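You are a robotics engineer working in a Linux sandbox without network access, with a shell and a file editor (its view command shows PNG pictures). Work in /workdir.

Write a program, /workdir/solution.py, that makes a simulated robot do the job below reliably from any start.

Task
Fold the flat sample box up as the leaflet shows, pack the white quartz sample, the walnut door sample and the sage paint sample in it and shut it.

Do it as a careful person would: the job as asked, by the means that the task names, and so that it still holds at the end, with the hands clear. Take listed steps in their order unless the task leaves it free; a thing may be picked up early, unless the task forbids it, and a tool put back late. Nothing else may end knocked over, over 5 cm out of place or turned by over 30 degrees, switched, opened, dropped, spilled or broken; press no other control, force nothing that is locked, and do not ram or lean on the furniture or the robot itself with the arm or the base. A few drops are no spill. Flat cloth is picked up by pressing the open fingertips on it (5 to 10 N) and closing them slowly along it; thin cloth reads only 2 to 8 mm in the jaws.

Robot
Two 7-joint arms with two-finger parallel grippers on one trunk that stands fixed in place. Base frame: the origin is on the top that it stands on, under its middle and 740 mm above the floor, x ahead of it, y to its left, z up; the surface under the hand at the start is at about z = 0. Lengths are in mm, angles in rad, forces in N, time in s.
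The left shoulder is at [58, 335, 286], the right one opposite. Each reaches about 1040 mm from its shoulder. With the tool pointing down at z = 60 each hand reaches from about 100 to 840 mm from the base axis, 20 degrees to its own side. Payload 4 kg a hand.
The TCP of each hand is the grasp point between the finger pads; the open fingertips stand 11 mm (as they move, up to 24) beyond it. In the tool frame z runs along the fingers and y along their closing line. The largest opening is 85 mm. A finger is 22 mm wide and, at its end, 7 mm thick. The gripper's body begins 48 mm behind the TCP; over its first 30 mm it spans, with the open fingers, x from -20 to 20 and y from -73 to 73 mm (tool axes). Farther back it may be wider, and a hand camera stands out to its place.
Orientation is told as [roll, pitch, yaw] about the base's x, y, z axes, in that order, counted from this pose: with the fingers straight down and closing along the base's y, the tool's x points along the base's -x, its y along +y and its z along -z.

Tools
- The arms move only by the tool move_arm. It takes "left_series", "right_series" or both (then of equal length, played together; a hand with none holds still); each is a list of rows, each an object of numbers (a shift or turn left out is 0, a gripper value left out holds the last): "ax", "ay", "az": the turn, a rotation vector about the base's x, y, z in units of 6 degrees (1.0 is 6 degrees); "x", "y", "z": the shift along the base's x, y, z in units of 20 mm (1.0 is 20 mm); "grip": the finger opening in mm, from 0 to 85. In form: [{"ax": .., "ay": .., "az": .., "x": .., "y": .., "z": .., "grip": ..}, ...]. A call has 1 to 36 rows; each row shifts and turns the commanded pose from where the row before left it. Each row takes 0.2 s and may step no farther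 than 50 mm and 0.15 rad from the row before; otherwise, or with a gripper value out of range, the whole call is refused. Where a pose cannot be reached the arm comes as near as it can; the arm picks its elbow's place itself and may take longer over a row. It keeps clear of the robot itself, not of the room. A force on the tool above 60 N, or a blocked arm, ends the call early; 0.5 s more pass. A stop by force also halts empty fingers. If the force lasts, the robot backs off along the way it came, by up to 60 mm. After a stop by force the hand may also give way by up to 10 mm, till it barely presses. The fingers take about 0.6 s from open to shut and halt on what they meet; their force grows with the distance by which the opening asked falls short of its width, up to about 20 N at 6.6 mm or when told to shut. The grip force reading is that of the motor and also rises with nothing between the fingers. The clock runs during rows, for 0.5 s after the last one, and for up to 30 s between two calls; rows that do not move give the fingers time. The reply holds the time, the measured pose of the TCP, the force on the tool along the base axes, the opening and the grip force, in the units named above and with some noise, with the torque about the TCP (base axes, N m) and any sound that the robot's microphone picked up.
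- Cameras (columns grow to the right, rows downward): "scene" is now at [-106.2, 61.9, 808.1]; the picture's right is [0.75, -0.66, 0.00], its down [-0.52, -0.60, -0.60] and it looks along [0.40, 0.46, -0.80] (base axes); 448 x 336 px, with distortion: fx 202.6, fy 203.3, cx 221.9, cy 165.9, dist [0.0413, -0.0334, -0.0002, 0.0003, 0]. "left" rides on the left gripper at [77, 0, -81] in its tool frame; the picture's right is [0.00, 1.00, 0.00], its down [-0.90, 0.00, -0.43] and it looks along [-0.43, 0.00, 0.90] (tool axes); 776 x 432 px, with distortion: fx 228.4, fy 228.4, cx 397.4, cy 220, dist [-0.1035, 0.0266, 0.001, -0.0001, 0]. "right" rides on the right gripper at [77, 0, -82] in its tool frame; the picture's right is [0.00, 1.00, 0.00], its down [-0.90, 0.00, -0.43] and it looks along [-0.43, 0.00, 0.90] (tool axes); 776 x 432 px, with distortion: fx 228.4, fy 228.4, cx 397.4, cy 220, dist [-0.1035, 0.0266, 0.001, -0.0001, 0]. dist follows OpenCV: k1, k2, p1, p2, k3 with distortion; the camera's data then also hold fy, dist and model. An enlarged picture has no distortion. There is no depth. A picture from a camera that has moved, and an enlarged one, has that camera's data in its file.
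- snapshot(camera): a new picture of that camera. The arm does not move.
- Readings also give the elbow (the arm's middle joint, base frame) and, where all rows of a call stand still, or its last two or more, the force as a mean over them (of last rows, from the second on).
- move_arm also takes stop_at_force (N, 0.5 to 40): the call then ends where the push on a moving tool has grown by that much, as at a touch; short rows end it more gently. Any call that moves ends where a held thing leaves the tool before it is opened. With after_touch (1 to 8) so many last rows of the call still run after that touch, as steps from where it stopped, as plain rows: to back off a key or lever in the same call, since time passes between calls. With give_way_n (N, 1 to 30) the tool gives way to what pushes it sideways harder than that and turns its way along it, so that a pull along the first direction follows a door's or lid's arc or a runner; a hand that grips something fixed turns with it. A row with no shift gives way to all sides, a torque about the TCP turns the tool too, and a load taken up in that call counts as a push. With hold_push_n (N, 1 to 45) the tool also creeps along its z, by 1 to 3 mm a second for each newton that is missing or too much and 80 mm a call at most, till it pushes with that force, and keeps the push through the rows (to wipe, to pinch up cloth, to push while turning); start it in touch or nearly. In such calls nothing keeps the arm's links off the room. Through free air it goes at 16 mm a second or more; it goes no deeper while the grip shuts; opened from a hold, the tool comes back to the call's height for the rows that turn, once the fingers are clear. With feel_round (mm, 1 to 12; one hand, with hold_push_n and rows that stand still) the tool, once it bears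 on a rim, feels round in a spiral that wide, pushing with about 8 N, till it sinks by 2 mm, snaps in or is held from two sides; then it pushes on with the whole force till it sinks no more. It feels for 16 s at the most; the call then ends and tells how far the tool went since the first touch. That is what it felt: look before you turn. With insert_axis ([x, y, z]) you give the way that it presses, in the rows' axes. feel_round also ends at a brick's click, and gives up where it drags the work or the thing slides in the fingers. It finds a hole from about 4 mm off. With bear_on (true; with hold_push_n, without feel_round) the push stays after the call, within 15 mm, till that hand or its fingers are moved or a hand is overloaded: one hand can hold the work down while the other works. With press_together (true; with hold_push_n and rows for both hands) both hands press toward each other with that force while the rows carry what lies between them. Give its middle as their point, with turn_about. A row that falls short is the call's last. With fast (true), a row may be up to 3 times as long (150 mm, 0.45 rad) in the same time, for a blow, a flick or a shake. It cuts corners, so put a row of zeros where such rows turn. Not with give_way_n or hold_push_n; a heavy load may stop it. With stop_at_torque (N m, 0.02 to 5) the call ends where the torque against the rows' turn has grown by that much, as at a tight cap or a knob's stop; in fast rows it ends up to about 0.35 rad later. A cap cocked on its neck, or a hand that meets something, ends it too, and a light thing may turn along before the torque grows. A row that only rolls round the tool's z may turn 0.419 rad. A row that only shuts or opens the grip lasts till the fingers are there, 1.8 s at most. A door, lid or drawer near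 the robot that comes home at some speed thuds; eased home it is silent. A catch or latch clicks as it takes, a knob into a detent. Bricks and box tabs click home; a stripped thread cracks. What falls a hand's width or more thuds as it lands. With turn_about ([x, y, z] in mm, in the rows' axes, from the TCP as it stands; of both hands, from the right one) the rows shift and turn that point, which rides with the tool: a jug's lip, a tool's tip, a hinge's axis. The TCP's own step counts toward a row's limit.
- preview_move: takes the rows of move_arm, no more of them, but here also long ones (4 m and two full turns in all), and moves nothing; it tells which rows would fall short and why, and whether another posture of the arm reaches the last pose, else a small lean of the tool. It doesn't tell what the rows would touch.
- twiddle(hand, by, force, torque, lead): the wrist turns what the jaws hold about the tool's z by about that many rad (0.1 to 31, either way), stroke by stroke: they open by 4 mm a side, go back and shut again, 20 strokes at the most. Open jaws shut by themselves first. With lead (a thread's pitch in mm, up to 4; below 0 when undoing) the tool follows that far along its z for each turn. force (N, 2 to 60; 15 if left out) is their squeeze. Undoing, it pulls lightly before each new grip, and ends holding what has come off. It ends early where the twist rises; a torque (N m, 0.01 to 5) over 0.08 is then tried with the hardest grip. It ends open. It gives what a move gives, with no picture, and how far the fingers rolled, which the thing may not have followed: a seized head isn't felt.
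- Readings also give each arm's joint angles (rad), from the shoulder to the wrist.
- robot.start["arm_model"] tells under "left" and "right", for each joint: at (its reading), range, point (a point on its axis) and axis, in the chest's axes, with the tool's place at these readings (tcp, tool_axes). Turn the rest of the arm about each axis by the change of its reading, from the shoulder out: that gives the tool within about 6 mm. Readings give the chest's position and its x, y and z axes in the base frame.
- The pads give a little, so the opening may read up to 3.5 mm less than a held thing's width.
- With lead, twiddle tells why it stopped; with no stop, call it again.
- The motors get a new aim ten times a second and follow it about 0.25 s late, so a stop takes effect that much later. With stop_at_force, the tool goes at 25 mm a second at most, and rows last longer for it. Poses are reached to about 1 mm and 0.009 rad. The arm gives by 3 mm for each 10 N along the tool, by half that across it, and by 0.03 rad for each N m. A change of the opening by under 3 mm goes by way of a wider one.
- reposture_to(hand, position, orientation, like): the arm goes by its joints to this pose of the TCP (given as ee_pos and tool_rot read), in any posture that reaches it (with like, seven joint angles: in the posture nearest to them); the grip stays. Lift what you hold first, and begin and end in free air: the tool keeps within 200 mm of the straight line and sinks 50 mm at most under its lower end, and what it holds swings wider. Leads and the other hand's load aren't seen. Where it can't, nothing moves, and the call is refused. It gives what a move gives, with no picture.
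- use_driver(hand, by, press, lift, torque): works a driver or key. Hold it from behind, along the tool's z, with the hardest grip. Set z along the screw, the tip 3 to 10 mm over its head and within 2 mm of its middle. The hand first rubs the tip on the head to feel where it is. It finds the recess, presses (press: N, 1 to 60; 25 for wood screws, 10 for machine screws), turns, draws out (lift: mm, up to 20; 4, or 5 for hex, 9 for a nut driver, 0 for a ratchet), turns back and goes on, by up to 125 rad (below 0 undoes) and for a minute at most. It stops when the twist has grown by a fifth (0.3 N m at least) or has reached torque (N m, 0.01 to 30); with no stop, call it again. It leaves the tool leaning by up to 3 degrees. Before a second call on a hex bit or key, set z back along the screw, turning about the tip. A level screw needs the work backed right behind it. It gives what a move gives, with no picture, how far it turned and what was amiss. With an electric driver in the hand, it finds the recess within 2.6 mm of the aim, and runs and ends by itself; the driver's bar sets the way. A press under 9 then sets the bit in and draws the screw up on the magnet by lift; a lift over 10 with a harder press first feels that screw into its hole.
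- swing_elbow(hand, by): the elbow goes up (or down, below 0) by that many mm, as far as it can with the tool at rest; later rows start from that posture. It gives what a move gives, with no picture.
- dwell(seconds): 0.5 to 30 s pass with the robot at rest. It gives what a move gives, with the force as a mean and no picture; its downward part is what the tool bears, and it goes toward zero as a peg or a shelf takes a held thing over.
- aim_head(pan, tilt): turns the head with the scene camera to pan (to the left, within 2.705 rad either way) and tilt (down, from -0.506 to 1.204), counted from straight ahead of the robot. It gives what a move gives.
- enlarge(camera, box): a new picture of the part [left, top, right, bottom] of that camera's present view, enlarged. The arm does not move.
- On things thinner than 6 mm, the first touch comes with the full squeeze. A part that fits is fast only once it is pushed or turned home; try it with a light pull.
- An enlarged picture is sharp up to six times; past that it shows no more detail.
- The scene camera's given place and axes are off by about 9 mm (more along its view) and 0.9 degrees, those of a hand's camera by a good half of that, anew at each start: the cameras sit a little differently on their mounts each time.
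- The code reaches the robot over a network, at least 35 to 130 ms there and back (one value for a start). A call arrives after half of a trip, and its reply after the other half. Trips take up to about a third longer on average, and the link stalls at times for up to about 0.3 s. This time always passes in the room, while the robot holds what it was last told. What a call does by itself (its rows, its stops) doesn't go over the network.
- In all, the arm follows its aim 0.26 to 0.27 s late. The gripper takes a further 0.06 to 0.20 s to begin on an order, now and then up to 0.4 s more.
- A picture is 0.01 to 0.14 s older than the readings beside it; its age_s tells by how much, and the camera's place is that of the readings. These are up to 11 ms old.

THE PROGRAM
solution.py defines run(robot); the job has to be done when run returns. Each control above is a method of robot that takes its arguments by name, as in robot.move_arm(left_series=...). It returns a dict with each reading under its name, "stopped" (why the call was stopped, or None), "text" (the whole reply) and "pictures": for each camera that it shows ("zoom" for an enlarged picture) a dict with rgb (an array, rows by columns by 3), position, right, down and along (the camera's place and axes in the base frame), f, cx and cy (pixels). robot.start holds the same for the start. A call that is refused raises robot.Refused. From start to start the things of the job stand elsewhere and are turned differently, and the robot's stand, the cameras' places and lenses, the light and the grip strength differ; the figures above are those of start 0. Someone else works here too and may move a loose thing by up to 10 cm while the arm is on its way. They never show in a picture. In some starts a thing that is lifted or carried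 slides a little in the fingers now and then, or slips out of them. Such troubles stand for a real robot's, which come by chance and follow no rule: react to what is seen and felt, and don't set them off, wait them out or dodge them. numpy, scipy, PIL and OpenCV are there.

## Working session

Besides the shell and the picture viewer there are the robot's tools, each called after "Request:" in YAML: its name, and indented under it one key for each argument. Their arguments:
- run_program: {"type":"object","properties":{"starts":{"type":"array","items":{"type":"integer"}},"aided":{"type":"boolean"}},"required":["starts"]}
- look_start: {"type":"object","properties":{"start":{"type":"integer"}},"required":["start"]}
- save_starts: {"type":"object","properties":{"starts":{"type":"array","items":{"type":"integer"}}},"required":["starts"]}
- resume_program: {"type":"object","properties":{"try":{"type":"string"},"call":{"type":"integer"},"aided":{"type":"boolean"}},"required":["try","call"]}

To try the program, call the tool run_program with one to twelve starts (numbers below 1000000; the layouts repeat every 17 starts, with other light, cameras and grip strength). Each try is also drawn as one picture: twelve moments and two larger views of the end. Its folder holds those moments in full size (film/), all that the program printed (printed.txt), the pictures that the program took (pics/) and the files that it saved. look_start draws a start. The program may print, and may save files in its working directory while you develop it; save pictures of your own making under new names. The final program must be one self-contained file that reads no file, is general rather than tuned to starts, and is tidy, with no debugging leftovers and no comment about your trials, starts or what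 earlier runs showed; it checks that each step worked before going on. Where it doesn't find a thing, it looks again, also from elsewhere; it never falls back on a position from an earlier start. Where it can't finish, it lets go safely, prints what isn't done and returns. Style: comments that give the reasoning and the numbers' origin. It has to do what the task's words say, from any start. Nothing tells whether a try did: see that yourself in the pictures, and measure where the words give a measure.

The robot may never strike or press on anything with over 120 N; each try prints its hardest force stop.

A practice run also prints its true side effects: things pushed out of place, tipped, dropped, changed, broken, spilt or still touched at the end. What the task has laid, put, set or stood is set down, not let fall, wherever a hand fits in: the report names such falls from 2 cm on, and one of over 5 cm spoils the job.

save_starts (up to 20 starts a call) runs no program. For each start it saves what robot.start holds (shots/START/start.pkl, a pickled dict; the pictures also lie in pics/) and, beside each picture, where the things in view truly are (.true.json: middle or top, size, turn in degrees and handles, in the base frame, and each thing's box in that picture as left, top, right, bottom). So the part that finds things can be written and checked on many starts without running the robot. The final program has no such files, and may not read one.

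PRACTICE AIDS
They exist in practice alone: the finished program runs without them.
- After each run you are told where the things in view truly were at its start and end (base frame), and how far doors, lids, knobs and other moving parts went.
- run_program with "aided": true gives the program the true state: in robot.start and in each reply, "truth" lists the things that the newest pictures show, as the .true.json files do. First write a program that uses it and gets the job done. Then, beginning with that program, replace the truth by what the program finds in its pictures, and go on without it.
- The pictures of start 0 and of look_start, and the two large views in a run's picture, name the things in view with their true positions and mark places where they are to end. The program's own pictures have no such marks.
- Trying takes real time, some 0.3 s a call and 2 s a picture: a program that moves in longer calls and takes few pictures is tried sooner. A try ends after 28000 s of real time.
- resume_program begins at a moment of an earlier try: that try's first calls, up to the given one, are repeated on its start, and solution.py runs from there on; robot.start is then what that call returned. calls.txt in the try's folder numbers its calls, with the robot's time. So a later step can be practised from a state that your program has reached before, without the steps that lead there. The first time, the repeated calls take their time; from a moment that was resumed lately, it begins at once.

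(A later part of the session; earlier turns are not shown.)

```bash
cd /workdir && ls && ls dev dev/src && wc -l dev/src/*.py dev/*.py
```

```text
__pycache__
dev
pics
runs
shots
solution.py
start0
tmp
dev:
aided.py
base.py
build.sh
exp.py
kin0.py
log.sh
mont.py
run1.py
run2.py
run3.py
src
t_kin.py
t_plan.py
truthroom.py
vis.py

dev/src:
10_geometry.py
20_arm.py
30_box.py
40_plan.py
45_strokes.py
50_motion.py
70_job.py
   86 dev/src/10_geometry.py
  142 dev/src/20_arm.py
   95 dev/src/30_box.py
  191 dev/src/40_plan.py
  172 dev/src/45_strokes.py
  132 dev/src/50_motion.py
  254 dev/src/70_job.py
   46 dev/aided.py
   17 dev/base.py
   74 dev/exp.py
   34 dev/kin0.py
   18 dev/mont.py
   14 dev/run1.py
   32 dev/run2.py
   15 dev/run3.py
   12 dev/t_kin.py
   19 dev/t_plan.py
   16 dev/truthroom.py
   29 dev/vis.py
 1398 total
```

```bash
cd /workdir && cat dev/src/30_box.py dev/src/45_strokes.py
```

```text
# --------------------------------------------------------------------------- the box

# The blank, measured in pictures of it. Its frame: origin under the middle of the floor,
# x toward the front wall, z up. The card is 3 mm thick and creases in its middle plane.
CARD = 3.0
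FLOOR_X, FLOOR_Y, WALL = 96.5, 91.5, 50.0
TOP_X, INNER_X, INNER_END = 147.7, 154.4, 201.0
LID_X, FLAP_X, FLAP_END = -147.6, -330.8, -374.0
LID_Y, WING_END = 87.7, 131.5
EAR_X, EAR = 93.0, 57.0
SIDES = {"left": -1, "right": 1}


def make_panels():
    """name: parent, a point of the crease, the way from it to the free edge, the outline."""
    def mirrored(half):
        return half + [(x, -y) for x, y in reversed(half)]

    panels = {
        "floor": (None, (0, 0), (1, 0), mirrored([(-FLOOR_X, FLOOR_Y), (FLOOR_X, FLOOR_Y)])),
        "front wall": ("floor", (FLOOR_X, 0), (1, 0),
                       mirrored([(FLOOR_X, FLOOR_Y), (TOP_X, FLOOR_Y)])),
        "wall top": ("front wall", (TOP_X, 0), (1, 0), mirrored([(TOP_X, 88), (INNER_X, 88)])),
        "inner wall": ("wall top", (INNER_X, 0), (1, 0),
                       mirrored([(INNER_X, 88), (INNER_END, 86)])),
        "back wall": ("floor", (-FLOOR_X, 0), (-1, 0),
                      mirrored([(LID_X, FLOOR_Y), (-FLOOR_X, FLOOR_Y)])),
        "lid": ("back wall", (LID_X, 0), (-1, 0), mirrored([(FLAP_X, LID_Y), (LID_X, LID_Y)])),
        "lid flap": ("lid", (FLAP_X, 0), (-1, 0), mirrored([(FLAP_END, 71), (FLAP_X, 83)])),
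    }
    for side, s in SIDES.items():
        hinge, edge = s * FLOOR_Y, s * (FLOOR_Y + WALL)
        panels[side + " side"] = ("floor", (0, hinge), (0, s), [
            (-EAR_X, hinge), (EAR_X, hinge), (EAR_X, edge), (-EAR_X, edge)])
        for end, e in (("front", 1), ("back", -1)):
            panels[f"{side} {end} ear"] = (side + " side", (e * EAR_X, s * 116), (e, 0), [
                (e * x, s * y) for x, y in [(EAR_X, 94), (EAR_X + EAR, 94), (EAR_X + EAR, 127),
                                            (134, 138), (EAR_X, 139.5)]])
        panels[side + " lid wing"] = ("lid", (-240, s * LID_Y), (0, s), [
            (x, s * y) for x, y in [(-150, LID_Y), (-156, 99), (-170, 112), (-197, 126),
                                    (-222, WING_END), (-307, WING_END), (-324, LID_Y)]])
    return panels


PANELS = make_panels()
EARS = [name for name in PANELS if name.endswith("ear")]
WINGS = [side + " lid wing" for side in SIDES]
ROLL = ["front wall", "wall top", "inner wall"]


def crease(name):
    """A point of a panel's crease, the way to its free edge and the axis that folds it up."""
    _, point, out, _ = PANELS[name]
    out = np.array([*out, 0.0])
    return np.array([*point, CARD / 2]), out, np.cross(out, UP)


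def outline(name, height=CARD / 2):
    return np.array([(x, y, height) for x, y in PANELS[name][3]], float)


def panel_frames(angles):
    """For each panel the rotation and shift from its flat place to its folded one."""
    frames = {"floor": (np.eye(3), np.zeros(3))}
    for name, (parent, *_) in PANELS.items():
        if parent:
            point, _, axis = crease(name)
            R, t = frames[parent]
            fold = turn(axis, angles.get(name, 0.0))
            frames[name] = (R @ fold, t + R @ (point - fold @ point))
    return frames


def raised_solids(angles, without=()):
    """The panels that stand off the table, in the box's frame."""
    items = []
    for name, (R, t) in panel_frames(angles).items():
        flat = outline(name)
        if name not in without and (flat @ R.T + t)[:, 2].max() > 6:
            low, high = flat.min(0), flat.max(0)
            items.append(solid(R @ (low + high) / 2 + t, (high - low) / 2, R, CARD / 2))
    return Solids(items)


def box_points(angles, spacing=22.0):
    """Points all along the panels' edges, in the box's frame."""
    points = []
    for name, (R, t) in panel_frames(angles).items():
        corners = outline(name) @ R.T + t
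        for a, b in zip(corners, np.roll(corners, -1, 0)):
            count = int(np.linalg.norm(b - a) / spacing) + 1
            points.append(np.linspace(a, b, count, endpoint=False))
    return np.vstack(points)


# --------------------------------------------------------------------------- the strokes

HOVER = 78.0  # fingertip height that clears the standing walls
LEANS = (0, -12, 12, -24, 24, -34, 34)


def hold_ways(spots, beside):
    """Shut fingertips press the card on the table; they lean only the way that they are stiff."""
    def make(spot, heading, lean, roll):
        R = turn(UP, heading) @ turn(EY, lean) @ turn(UP, roll) @ TOOL_DOWN
        low = np.abs(R[2, :2]) @ TIP_HALF
        tip = np.array([(*spot, HOVER), (*spot, CARD)]) + low * UP
        return tip - TIP * R[:, 2], [R, R], [0, 0]

    choices = [(lean * 0.25 + lean ** 2 / 200 + 2 * (roll > 0), (spot, heading, lean, roll))
               for spot in spots for heading in range(0, 360, 30) for lean in (0, 14, 27, 38)
               for roll in (0, 180) if lean or not roll]
    return Ways(make, choices, beside, room=8.0)


class EdgeStroke:
    """Shut fingertips that work on a panel from beyond its free edge, narrow side first.

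    Points are (way out from the crease, height) of the fingertips' leading lower edge.
    """

    def __init__(self, name, along, lean, flip):
        point, self.out, axis = crease(name)
        self.origin = point * [1, 1, 0] + along * axis
        self.R = turn(self.out, lean) @ tool_axes(-UP, flip * axis)
        self.edge = (TIP * self.R[:, 2] - TIP_HALF[0] * self.out
                     - TIP_HALF[1] * abs(self.R[2, 1]) * UP)

    def poses(self, points):
        points = np.array(points, float)
        P = self.origin + points[:, :1] * self.out + points[:, 1:] * UP - self.edge
        return P, np.repeat(self.R[None], len(P), 0), np.zeros(len(P))


def push_points(length, deepest, under=14.0):
    """Where the fingertips go to push a slightly raised panel over to `deepest` degrees.

    Up to the upright their side bears on the panel's edge, then their end on its back.
    """
    points = [(length + 14, 2.0), (length - 4, 2.0)]
    for a in np.radians(np.linspace(36, deepest, int((deepest - 36) / 9) + 2)):
        radius = length - under * np.clip((np.degrees(a) - 70) / 25, 0, 1)
        drop = under * np.clip((95 - np.degrees(a)) / 25, 0, 1)
        points.append((radius * np.cos(a) + CARD / 2 * np.sin(a),
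                       CARD / 2 * (1 - np.cos(a)) + radius * np.sin(a) - drop))
    return points


def edge_ways(name, points, alongs, beside):
    """Ways for an EdgeStroke through `points`, from and to a place above the walls."""
    points = np.array(points, float)
    keys = points[np.linspace(0, len(points) - 1, 4).astype(int)]
    keys = np.vstack([(keys[0, 0] + 8, HOVER), (keys[0, 0] + 8, 0), keys[1:],
                      (keys[-1, 0], HOVER + 10)])
    choices = [(abs(lean) * 0.2 + lean ** 2 / 150 + abs(along) * 0.04, (along, lean, flip))
               for along in alongs for lean in LEANS for flip in (-1, 1)]
    return Ways(lambda *choice: EdgeStroke(name, *choice).poses(keys), choices, beside)


def ear_path(name, angles, sweep, heading, lean, roll):
    """The side of the shut fingers takes an ear round its upright crease, through `sweep`."""
    R = turn(UP, heading) @ turn(EY, lean) @ turn(UP, roll) @ TOOL_DOWN
    side, shift = panel_frames(angles)[PANELS[name][0]]
    point, out, axis = crease(name)
    point[1] = np.sign(point[1]) * (FLOOR_Y + 25)  # half way up: the linkage clears the walls
    fingers = np.array(list(itertools.product((-11, 11), (-7, 7), (0, -24)))) @ R.T
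    tips = []
    for angle in sweep:
        fold = side @ turn(axis, angle)
        back = -fold[:, 2]
        standoff = CARD / 2 - (fingers @ back).min()
        tips.append(side @ point + shift + 38 * fold @ out + standoff * back)
    tips = np.array(tips)
    tips[:, 2] = 25 + np.abs(R[2, :2]) @ TIP_HALF
    tips = np.vstack([tips[0] * [1, 1, 0] + HOVER * UP, tips, tips[-1] * [1, 1, 0] + HOVER * UP])
    return tips - TIP * R[:, 2], np.repeat(R[None], len(tips), 0), np.zeros(len(tips))


def ear_ways(name, angles, sweep, beside):
    choices = [(lean * 0.25 + lean ** 2 / 150, (heading, lean, roll))
               for heading in range(0, 360, 45) for lean in (0, 14, 26)
               for roll in (0, 90, 180, 270) if lean or not roll]
    return Ways(lambda *choice: ear_path(name, angles, sweep, *choice), choices, beside)


# Rolling the inner wall in: the jaws straddle the wall top. The inner finger pushes on the inner
# wall's back, which brings the front wall up too, and takes it round while the outer finger keeps
# the front wall upright. Each line: the inner fingertip's place (out from the front crease,
# height), the tool's tilt outward, the opening.
ROLL_PATH = np.array([(62, 104, 28, 50), (62, 62, 28, 50), (24, 62, 28, 50), (-2, 66, 28, 50),
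                      (-20, 66, 28, 42), (-27, 58, 27, 34), (-29, 48, 18, 34), (-27, 38, 8, 29),
                      (-19, 26, 0, 21), (-8.5, 20, 0, 10)], float)


def roll_path(along, lean, flip):
    P, R = [], []
    for x, z, tilt, opening in ROLL_PATH:
        upright = turn(EY, tilt) @ tool_axes(-UP, flip * EX)
        middle = np.array([FLOOR_X + x, along, z]) + opening / 2 * flip * upright[:, 1]
        leaning = upright @ turn(EY, lean * flip)
        P.append(middle - TIP_HALF[0] * abs(np.sin(np.radians(lean))) * upright[:, 2] / 2
                 - tip_reach(opening) * leaning[:, 2])
        R.append(leaning)
    return (np.array(P + [P[-1] + (HOVER - 15) * UP]), np.array(R + R[-1:]),
            np.r_[ROLL_PATH[:, 3], 30])


def roll_ways(beside):
    choices = [(abs(lean) * 0.3 + lean ** 2 / 100, (0, lean, flip))
               for lean in LEANS[:5] for flip in (-1, 1)]
    return Ways(roll_path, choices, beside)


# How deep each crease is folded, and where it then comes to rest: card springs back to about
# 0.58 of its deepest fold less 6 degrees. The sides yield only 143 degrees, as their ears then
# bear on the flat walls. The front wall goes no farther than the ears behind it.
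DEEPEST = {"side": 160.0, "ear": 156.0, "inner wall": 148.0, "front wall": 86.0, "wing": 162.0,
           "flap": 166.0}
ALONGS = {"side": (0, -50, 50), "inner wall": (0,), "front wall": (0,), "wing": (0, -22, 22),
          "flap": (0, -35, 35)}
FLOOR_SPOTS = [(0, 0), (-50, -45), (-50, 45), (50, -45), (50, 45)]
LID_SPOTS = [(-240, 0), (-190, -40), (-190, 40), (-290, -40), (-290, 40), (-175, 0)]


def kind_of(name):
    return name if name in DEEPEST else name.split()[-1]


def rest_angle(deepest):
    return 0.58 * deepest - 6


def panel_length(name):
    """From a crease to the edge that is pushed: the front wall's is the inner wall's crease."""
    point, out, _ = crease(name)
    if name == "front wall":
        return INNER_X - FLOOR_X + CARD / 2
    return ((outline(name) - point) @ out).max()


def make_step(name, angles):
    """The step that folds the named panel (or "roll"), with the box standing as `angles` say."""
    kind = kind_of(name)
    moving = [name] + [ear for ear in EARS if PANELS[ear][0] == name]
    if name == "roll":
        after, stages = dict.fromkeys(ROLL, 90), [{"front wall": 90}]
    else:
        after, stages = {name: rest_angle(DEEPEST[kind])}, [{name: 90}, {name: DEEPEST[kind]}]
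    if name in ROLL + ["roll"]:
        moving = ROLL
    beside = raised_solids(angles, without=moving)
    if kind == "ear":
        work = ear_ways(name, angles, [angles.get(name, 0) - 22, 40, 100, DEEPEST[kind]], beside)
    elif name == "roll":
        work = roll_ways(beside)
    else:
        work = edge_ways(name, push_points(panel_length(name), DEEPEST[kind]), ALONGS[kind], beside)
    swept = sum((raised_solids({**angles, **stage}, set(PANELS) - set(moving))
                 for stage in stages), raised_solids(angles))
    spots = LID_SPOTS if name in LID_STEPS else FLOOR_SPOTS
    return Step(name, work, hold_ways(spots, swept), swept, Solids(), after)


TRAY_STEPS = ["left side", "right side"] + EARS + ["inner wall", "front wall", "roll"]
LID_STEPS = WINGS + ["lid flap"]
```

```bash
cd /workdir && cat dev/src/70_job.py dev/src/50_motion.py
```

```text
# --------------------------------------------------------------------------- the job

HOLD_FORCE = 43.0  # N; card has a friction of 0.4, so the table then holds 17 N
BRACE_FORCE = 8.0  # N that the holding hand adds by leaning against the push
EDGE_FORCE = 21.0  # N against a panel's edge: friction then lifts it, which takes 5 N
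GIVE = 0.6  # mm by which the fingertips give sideways for each newton
LIFT_ANGLE = np.radians(46)  # lifted this far, a panel stays up by 20 degrees


class Job:
    def __init__(self, robot):
        self.hands = Hands(robot)
        self.arms = self.hands.arms
        self.seen = Eyes(self.hands)
        self.rng = np.random.default_rng(0)
        self.holder = None  # the hand that bears on the box

    # ---- getting into place

    def box_solids(self):
        return raised_solids(self.seen.angles).moved(*placed(self.seen.place))

    def around(self, hand):
        """Everything that this arm has to pass, the other arm too."""
        other = OTHER[hand]
        return (self.seen.room + self.seen.sample_solids() + self.box_solids()
                + arm_solids(self.arms[other], self.hands.joints(other), self.hands.grip[other]))

    def posture_for(self, hand, ways, index, swivel, around, place):
        """A posture from which the arm, left to itself, makes the stroke; and its spheres."""
        arm = self.arms[hand]
        P, R, opening = ways.path(index, place)
        starts = arm.postures(P[0], R[0], swivel)
        P, R, opening = densify(P, R, opening, 20.0, 0.1)
        paths, kept = arm.follow(starts, P, R)
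        room = posture_room(arm, paths, opening, around, working=True).min(1)
        good = np.flatnonzero(kept & (room > MARGIN / 2) & (arm.joint_room(starts) > MARGIN))
        if not len(good):
            return None
        best = min(good, key=lambda i: np.abs(starts[i] - self.hands.joints(hand)).max())
        return starts[best], arm.spheres(paths[best], opening)

    def let_go(self):
        if self.holder:
            hand, self.holder = self.holder, None
            self.hands.aim[hand] = self.hands.pose(hand)
            at = self.hands.aim[hand][0]
            self.hands.must_move(hand, at + np.outer([6, 55], UP))
            self.note("let go", hand)
            self.hands.must_move(hand, at + HOVER * UP)

    def rest_postures(self, hand):
        """Postures with the elbow high and the hand hanging, turned to all sides but the back."""
        signs, roll = self.arms[hand].signs, self.hands.joints(hand)[6]
        return np.array([np.r_[np.array([a, lift, 0, bend, 0, 2.9 - bend - lift]) * signs[:6],
                               np.clip(roll, -2.6, 2.6)]
                         for a in np.radians(range(-120, 121, 15))
                         for lift, bend in ((0.0, 1.5), (-0.35, 1.75))])

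    def make_way(self, hand, swept):
        """Moves an idle arm out of the spheres that the other one is going to sweep."""
        arm, now = self.arms[hand], self.hands.joints(hand)
        rests = np.vstack([now, self.rest_postures(hand)])
        swept = swept.reshape(1, -1, 3)
        gaps = gap_between(arm.spheres(rests, self.hands.grip[hand]), RADII, swept,
                           np.tile(RADII, swept.shape[1] // len(RADII)))[:, 0]
        if gaps[0] > 2 * ARM_GAP:
            return
        room = posture_room(arm, rests, self.hands.grip[hand], self.around(hand))
        cost = np.abs(rests - now).max(1) - np.minimum(gaps, 200) / 200 - np.minimum(room, 60) / 60
        for i in np.argsort(cost):
            if i and gaps[i] > 3 * ARM_GAP and room[i] > 2 * MARGIN:
                if self.hands.travel(hand, rests[i], self.around(hand), self.rng):
                    return
        raise Trouble(f"the {hand} arm finds no place to wait in")

    def go_to(self, hand, posture, opening):
        """Travels there; if the other arm is idle and bars the way, it steps aside first."""
        other, arm = OTHER[hand], self.arms[hand]
        if self.holder != other:
            self.make_way(other, arm.spheres(posture, opening))
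        if self.hands.travel(hand, posture, self.around(hand), self.rng, opening):
            return
        if self.holder != other:
            self.make_way(other, arm.spheres(joint_line(self.hands.joints(hand), posture), opening))
            if self.hands.travel(hand, posture, self.around(hand), self.rng, opening):
                return
        raise Trouble(f"the {hand} arm finds no route")

    def with_present_hold(self, step, room):
        """A way to do the step while the holding hand stays where it is, or None."""
        if not self.holder or step.hold is None:
            return None
        hand, place = OTHER[self.holder], self.seen.place
        R, t = placed(place)
        P, rot = self.hands.pose(self.holder)
        spot = R.T @ (P + TIP * rot[:, 2] - t)
        holding = self.arms[self.holder].spheres(self.hands.joints(self.holder), 0)
        spots = step.hold.P[:, -1] + TIP * step.hold.R[:, -1, :, 2]
        if (np.linalg.norm(spots - spot, axis=1).min() > 20
                or (step.swept.distance((holding - t) @ R) - RADII)[FINGER_SPHERES:].min() < 8):
            return None
        ways, swivels, scores, _ = step.work.rate(self.arms[hand], place, room,
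                                                  step.raised.moved(R, t), MARGIN)
        for way, swivel in list(zip(ways, swivels))[:12]:
            found = self.posture_for(hand, step.work, way, swivel, room, place)
            if found and gap_between(found[1], RADII, holding[None], RADII).min() > ARM_GAP:
                return hand, way, found[0]
        return None

    def take_places(self, step):
        """Puts one hand on the box and the other at the start of its stroke; returns that hand
        and the choice of its way."""
        room = self.seen.room + self.seen.sample_solids()
        found = self.with_present_hold(step, room)
        if found:
            hand, way, posture = found
            if self.hands.travel(hand, posture, self.around(hand), self.rng,
                                 step.work.opening[way, 0]):
                self.seen.look(hand)
                return hand, step.work.choices[way]
        self.let_go()
        place, postures = self.seen.place, {}

        def posture(hand, ways, way, swivel):
            key = hand, id(ways), way, swivel
            if key not in postures and len(postures) < 40:
                postures[key] = self.posture_for(hand, ways, way, swivel, room, place)
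            return postures.get(key)

        for _, hand, way, swivel, hold, hold_swivel in step.pairs(self.arms, place, room):
            work = posture(hand, step.work, way, swivel)
            if not work:
                continue
            if hold is None:
                self.make_way(OTHER[hand], work[1])
                break
            press = posture(OTHER[hand], step.hold, hold, hold_swivel)
            if press and gap_between(work[1], RADII, press[1], RADII).min() > ARM_GAP / 2:
                self.go_to(OTHER[hand], press[0], 0)
                self.seen.look(OTHER[hand])
                self.press(OTHER[hand], step.hold, hold)
                break
        else:
            raise Trouble("the arms cannot get at it")
        self.go_to(hand, work[0], step.work.opening[way, 0])
        self.seen.look(hand)
        return hand, step.work.choices[way]

    def press(self, hand, ways, way):
        P, R, _ = ways.path(way, self.seen.place)
        self.hands.must_move(hand, [P[0], P[1] + 10 * UP], R[0], step=30.0)
        self.hands.must_move(hand, P[1] + UP, step=5.0)
        self.holder = hand
        self.hands.wait(hand, 8, hold_push_n=HOLD_FORCE, bear_on=True, insert_axis=[0, 0, -1])
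        if self.hands.force(hand)[2] < HOLD_FORCE / 2:
            raise Trouble("the holding hand does not bear on the box")

    def stroke(self, hand, poses, **options):
        """Moves through poses given in the box's frame."""
        P, R, opening = poses
        turned, shift = placed(self.seen.place)
        self.hands.must_move(hand, P @ turned.T + shift, turned @ R, opening, **options)

    # ---- folding

    def brace(self, way):
        """The holding hand leans this way, which adds its own friction to the table's."""
        hands, hand = self.hands, self.holder
        by = (hands.force(hand) * [1, 1, 0] + BRACE_FORCE * way) * GIVE
        hands.move(hand, [hands.aim[hand][0] + by] * 6, hold_push_n=HOLD_FORCE, bear_on=True,
                   insert_axis=[0, 0, -1])

    def lift_edge(self, hand, edge, length, beyond):
        """Gets a panel that lies flat off the table, by friction on its edge; True if it rose.

        The fingertips find the table and then the edge, press toward the crease and rise. The
        arm bends by a centimetre under that push, so each move is set by the force that it feels.
        """
        hands = self.hands
        out = placed(self.seen.place)[0] @ edge.out
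        self.stroke(hand, edge.poses([(length + beyond, HOVER), (length + beyond, 12)]), step=30.0)
        if not hands.shift(hand, -18 * UP, step=3.0, stop_at_force=3.0):
            raise Trouble("the fingertips did not find the table")
        hands.shift(hand, (11 - beyond) * out, step=9.0)
        if not hands.shift(hand, -30 * out, step=3.0, stop_at_force=6.0):
            return False
        self.note("edge", hand)
        start, by = hands.pose(hand)[0], -11 * out - 0.7 * UP
        for _ in range(14):
            aim = hands.aim[hand][0]
            hands.must_move(hand, [aim + by / 2] + [aim + by] * 3)
            self.note("lift", hand)
            gone = hands.pose(hand)[0] - start
            height, popped = gone[2], gone[2] > 12 and -gone @ out > 0.4 * length
            angle = np.arcsin(np.clip(height / length, 0, 0.9))
            radial = np.cos(angle) * out + np.sin(angle) * UP
            push = hands.force(hand) @ radial
            if popped or height > 4 and (push < 2 or angle > LIFT_ANGLE):
                break
            # Pressing sideways also presses the fingertips on the table: the first rises undo that.
            weak = height < 4 and push < EDGE_FORCE - 5
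            ahead = angle + (0 if weak else 4.5 if height < 4 else 9) / length
            by = (length * (np.cos(ahead) * out + np.sin(ahead) * UP - radial)
                  - np.clip(GIVE * (EDGE_FORCE - push), -6, 8) * radial)
        at, hands_force = hands.pose(hand)[0], np.linalg.norm(hands.force(hand))
        hands.must_move(hand, [at + 3 * radial, start + 16 * out + (height + 4) * UP], step=12.0)
        self.note("released", hand)
        return height > 4 and hands_force > 1.8

    def fold_flat_panel(self, name):
        step = make_step(name, self.seen.angles)
        hand, choice = self.take_places(step)
        edge = EdgeStroke(name, *choice)
        length = panel_length(name)
        points = push_points(length, DEEPEST[kind_of(name)])
        beyond = 36 if name == "front wall" else 18  # the inner wall leans out over that edge
        self.brace(placed(self.seen.place)[0] @ edge.out)
        if not any(self.lift_edge(hand, edge, length, beyond) for _ in range(4)):
            raise Trouble("its edge slips off the fingertips")
        self.stroke(hand, edge.poses([(points[0][0], 12), points[0]]), step=15.0)
        self.stroke(hand, edge.poses(points), step=7.0)
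        self.note("deepest", hand)
        x, z = points[-1]
        self.stroke(hand, edge.poses([(x + 12, z + 30), (x + 30, HOVER + 30)]), step=20.0)
        self.note("done", hand)

    def fold_ear(self, name):
        step = make_step(name, self.seen.angles)
        hand, choice = self.take_places(step)
        angles = self.seen.angles
        sweep = np.linspace(angles.get(name, 0) - 22, DEEPEST["ear"], 14)
        P, R, opening = ear_path(name, angles, sweep, *choice)
        self.stroke(hand, (P[:2], R[:2], opening[:2]), step=20.0)
        self.stroke(hand, (P[2:-1], R[2:-1], opening[2:-1]), step=12.0)
        self.note("deepest", hand)
        P, R, opening = ear_path(name, angles, [120, 85], *choice)
        self.stroke(hand, (P[1:], R[1:], opening[1:]), step=20.0)
        self.note("done", hand)

    def roll_front(self):
        hand, choice = self.take_places(make_step("roll", self.seen.angles))
        P, R, opening = roll_path(*choice)
        for k in range(len(P) - 1):
            self.stroke(hand, (P[k:k + 1], R[k:k + 1], opening[k:k + 1]), step=7.0, angle=0.06)
            self.note(f"roll {k}", hand, True)
        self.hands.set_grip(hand, 0)
        self.note("squeezed", hand, True)
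        self.hands.set_grip(hand, 30)
        self.note("opened", hand)
        self.stroke(hand, (P[-1:], R[-1:], opening[-1:]), step=20.0)
        self.note("done", hand, True)


# --------------------------------------------------------------------------- moving

class Hands:
    """Sends paths of TCP poses to the robot and keeps its newest readings."""

    def __init__(self, robot):
        self.robot, self.reply = robot, robot.start
        self.arms = {hand: Arm(robot.start, hand) for hand in HANDS}
        self.aim = {hand: self.pose(hand) for hand in HANDS}  # rows count from the last aim
        self.grip = {hand: min(self.width(hand), 85.0) for hand in HANDS}

    def pose(self, hand):
        angles = self.reply[hand + "_tool_rot"]
        return (np.array(self.reply[hand + "_ee_pos"], float),
                Rotation.from_euler("xyz", angles).as_matrix() @ TOOL_DOWN)

    def joints(self, hand):
        return np.array(self.reply[hand + "_joint angles"], float)

    def force(self, hand):
        return np.array(self.reply[hand + "_ft_force"], float)

    def width(self, hand):
        return float(self.reply[hand + "_grip_width"])

    def move(self, hand, P, R=None, opening=None, step=45.0, angle=0.14, **options):
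        """Goes through the poses in rows of at most `step` mm; tells why it stopped, if it did."""
        P = np.reshape(P, (-1, 3))
        R = np.broadcast_to(self.aim[hand][1] if R is None else R, (len(P), 3, 3))
        opening = np.broadcast_to(self.grip[hand] if opening is None else opening, len(P))
        P, R, opening = densify(np.vstack([self.aim[hand][0], P]),
                                np.concatenate([self.aim[hand][1][None], R]),
                                np.r_[self.grip[hand], opening], step, angle)
        done = 0
        while done < len(P):
            rows, (at, facing) = [], self.aim[hand]
            for k in range(done, min(done + 36, len(P))):
                values = np.r_[(P[k] - at) / 20, np.degrees(rotvec(R[k] @ facing.T)) / 6]
                rows.append(dict(zip(("x", "y", "z", "ax", "ay", "az"), values.tolist())))
                # The jaws take a step of under 3 mm by way of a wider opening, so gather those.
                change = abs(opening[k] - self.grip[hand])
                if change >= 3.5 or (change > 0.5 and k == len(P) - 1):
                    rows[-1]["grip"] = self.grip[hand] = float(np.clip(opening[k], 0, 85))
                at, facing = P[k], R[k]
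            done += len(rows)
            self.reply = self.robot.move_arm(**{hand + "_series": rows}, **options)
            self.aim[hand] = at, facing
            why = self.reply["stopped"] or ("out of reach" in self.reply["text"] and "out of reach")
            # A stop or a kept push shifts the robot's aim; in free air it is where the hand is.
            astray = (np.linalg.norm(self.force(hand)) < 3
                      and np.linalg.norm(self.pose(hand)[0] - at) > 3)
            if why or astray or "hold_push_n" in options:
                self.aim[hand] = self.pose(hand)
            if why:
                return why
        return None

    def must_move(self, hand, P, R=None, opening=None, **options):
        why = self.move(hand, P, R, opening, **options)
        if why:
            raise Trouble(f"the {hand} hand was stopped: {why}")

    def shift(self, hand, by, **options):
        return self.move(hand, self.aim[hand][0] + by, **options)

    def wait(self, hand, rows=2, **options):
        """Rows that stand still: the arm catches up, and the force is read as a mean."""
        return self.move(hand, np.tile(self.aim[hand][0], (rows, 1)), **options)

    def set_grip(self, hand, opening):
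        self.grip[hand] = float(opening)
        self.reply = self.robot.move_arm(**{hand + "_series": [{"grip": float(opening)}]})

    def reposture(self, hand, q):
        _, _, P, R = self.arms[hand].forward(q)
        angles = Rotation.from_matrix(R @ TOOL_DOWN).as_euler("xyz")
        try:
            self.reply = self.robot.reposture_to(hand=hand, position=P.tolist(),
                                                 orientation=angles.tolist(), like=q.tolist())
        except self.robot.Refused as refusal:
            raise Trouble(f"the {hand} arm refused a posture: {refusal}")
        self.aim[hand] = self.pose(hand)
        if self.reply["stopped"]:
            raise Trouble(f"the {hand} arm was stopped: {self.reply['stopped']}")

    def travel(self, hand, goal, around, rng, opening=None):
        """Takes an arm through free air to the posture `goal`; False if there is no route."""
        arm = self.arms[hand]
        widths = {self.grip[hand], self.grip[hand] if opening is None else opening}

        def room_of(q):
            return np.min([posture_room(arm, q, width, around) for width in widths], axis=0)

        start = self.joints(hand)
        route = find_route(arm, start, goal, room_of, rng)
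        if route is None:
            return False
        line = np.vstack([joint_line(a, b, 0.06)[1:] for a, b in zip(route, route[1:])])
        _, _, P, R = arm.forward(line)
        # Rows are three times as quick as reposture_to, but the elbow then goes its own way.
        drifted, kept = arm.follow(start, P, R)
        rest = joint_line(drifted[-1], goal)
        least = min(MARGIN + 4, room_of(np.array([start, goal])).min() - 3)
        if (kept and np.abs(goal - drifted[-1]).max() < 0.8
                and room_of(np.vstack([drifted, rest])).min() > least):
            keys = row_indices(P, R)
            self.must_move(hand, P[keys], R[keys], opening, step=49.0, angle=0.148)
            if np.abs(self.joints(hand) - goal).max() > 0.12:
                self.reposture(hand, goal)
        else:
            if opening is not None and abs(opening - self.grip[hand]) > 1:
                self.set_grip(hand, opening)
            for a, b in zip(route, route[1:]):
                # In short pieces, so that it has no cause to pick a path of its own.
                _, _, P, _ = arm.forward(joint_line(a, b))
                pieces = int(np.linalg.norm(np.diff(P, axis=0), axis=1).sum() / 250) + 1
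                for q in np.linspace(a, b, pieces + 1)[1:]:
                    self.reposture(hand, q)
        return True


def row_indices(P, R):
    """Thins a finely cut path out to the poses that one row each can reach."""
    keys, last = [0], 0
    for k in range(1, len(P) - 1):
        turned = np.linalg.norm(rotvec(R[k + 1] @ R[last].T))
        if np.linalg.norm(P[k + 1] - P[last]) > 48 or turned > 0.145:
            keys.append(k)
            last = k
    return keys + [len(P) - 1]
```

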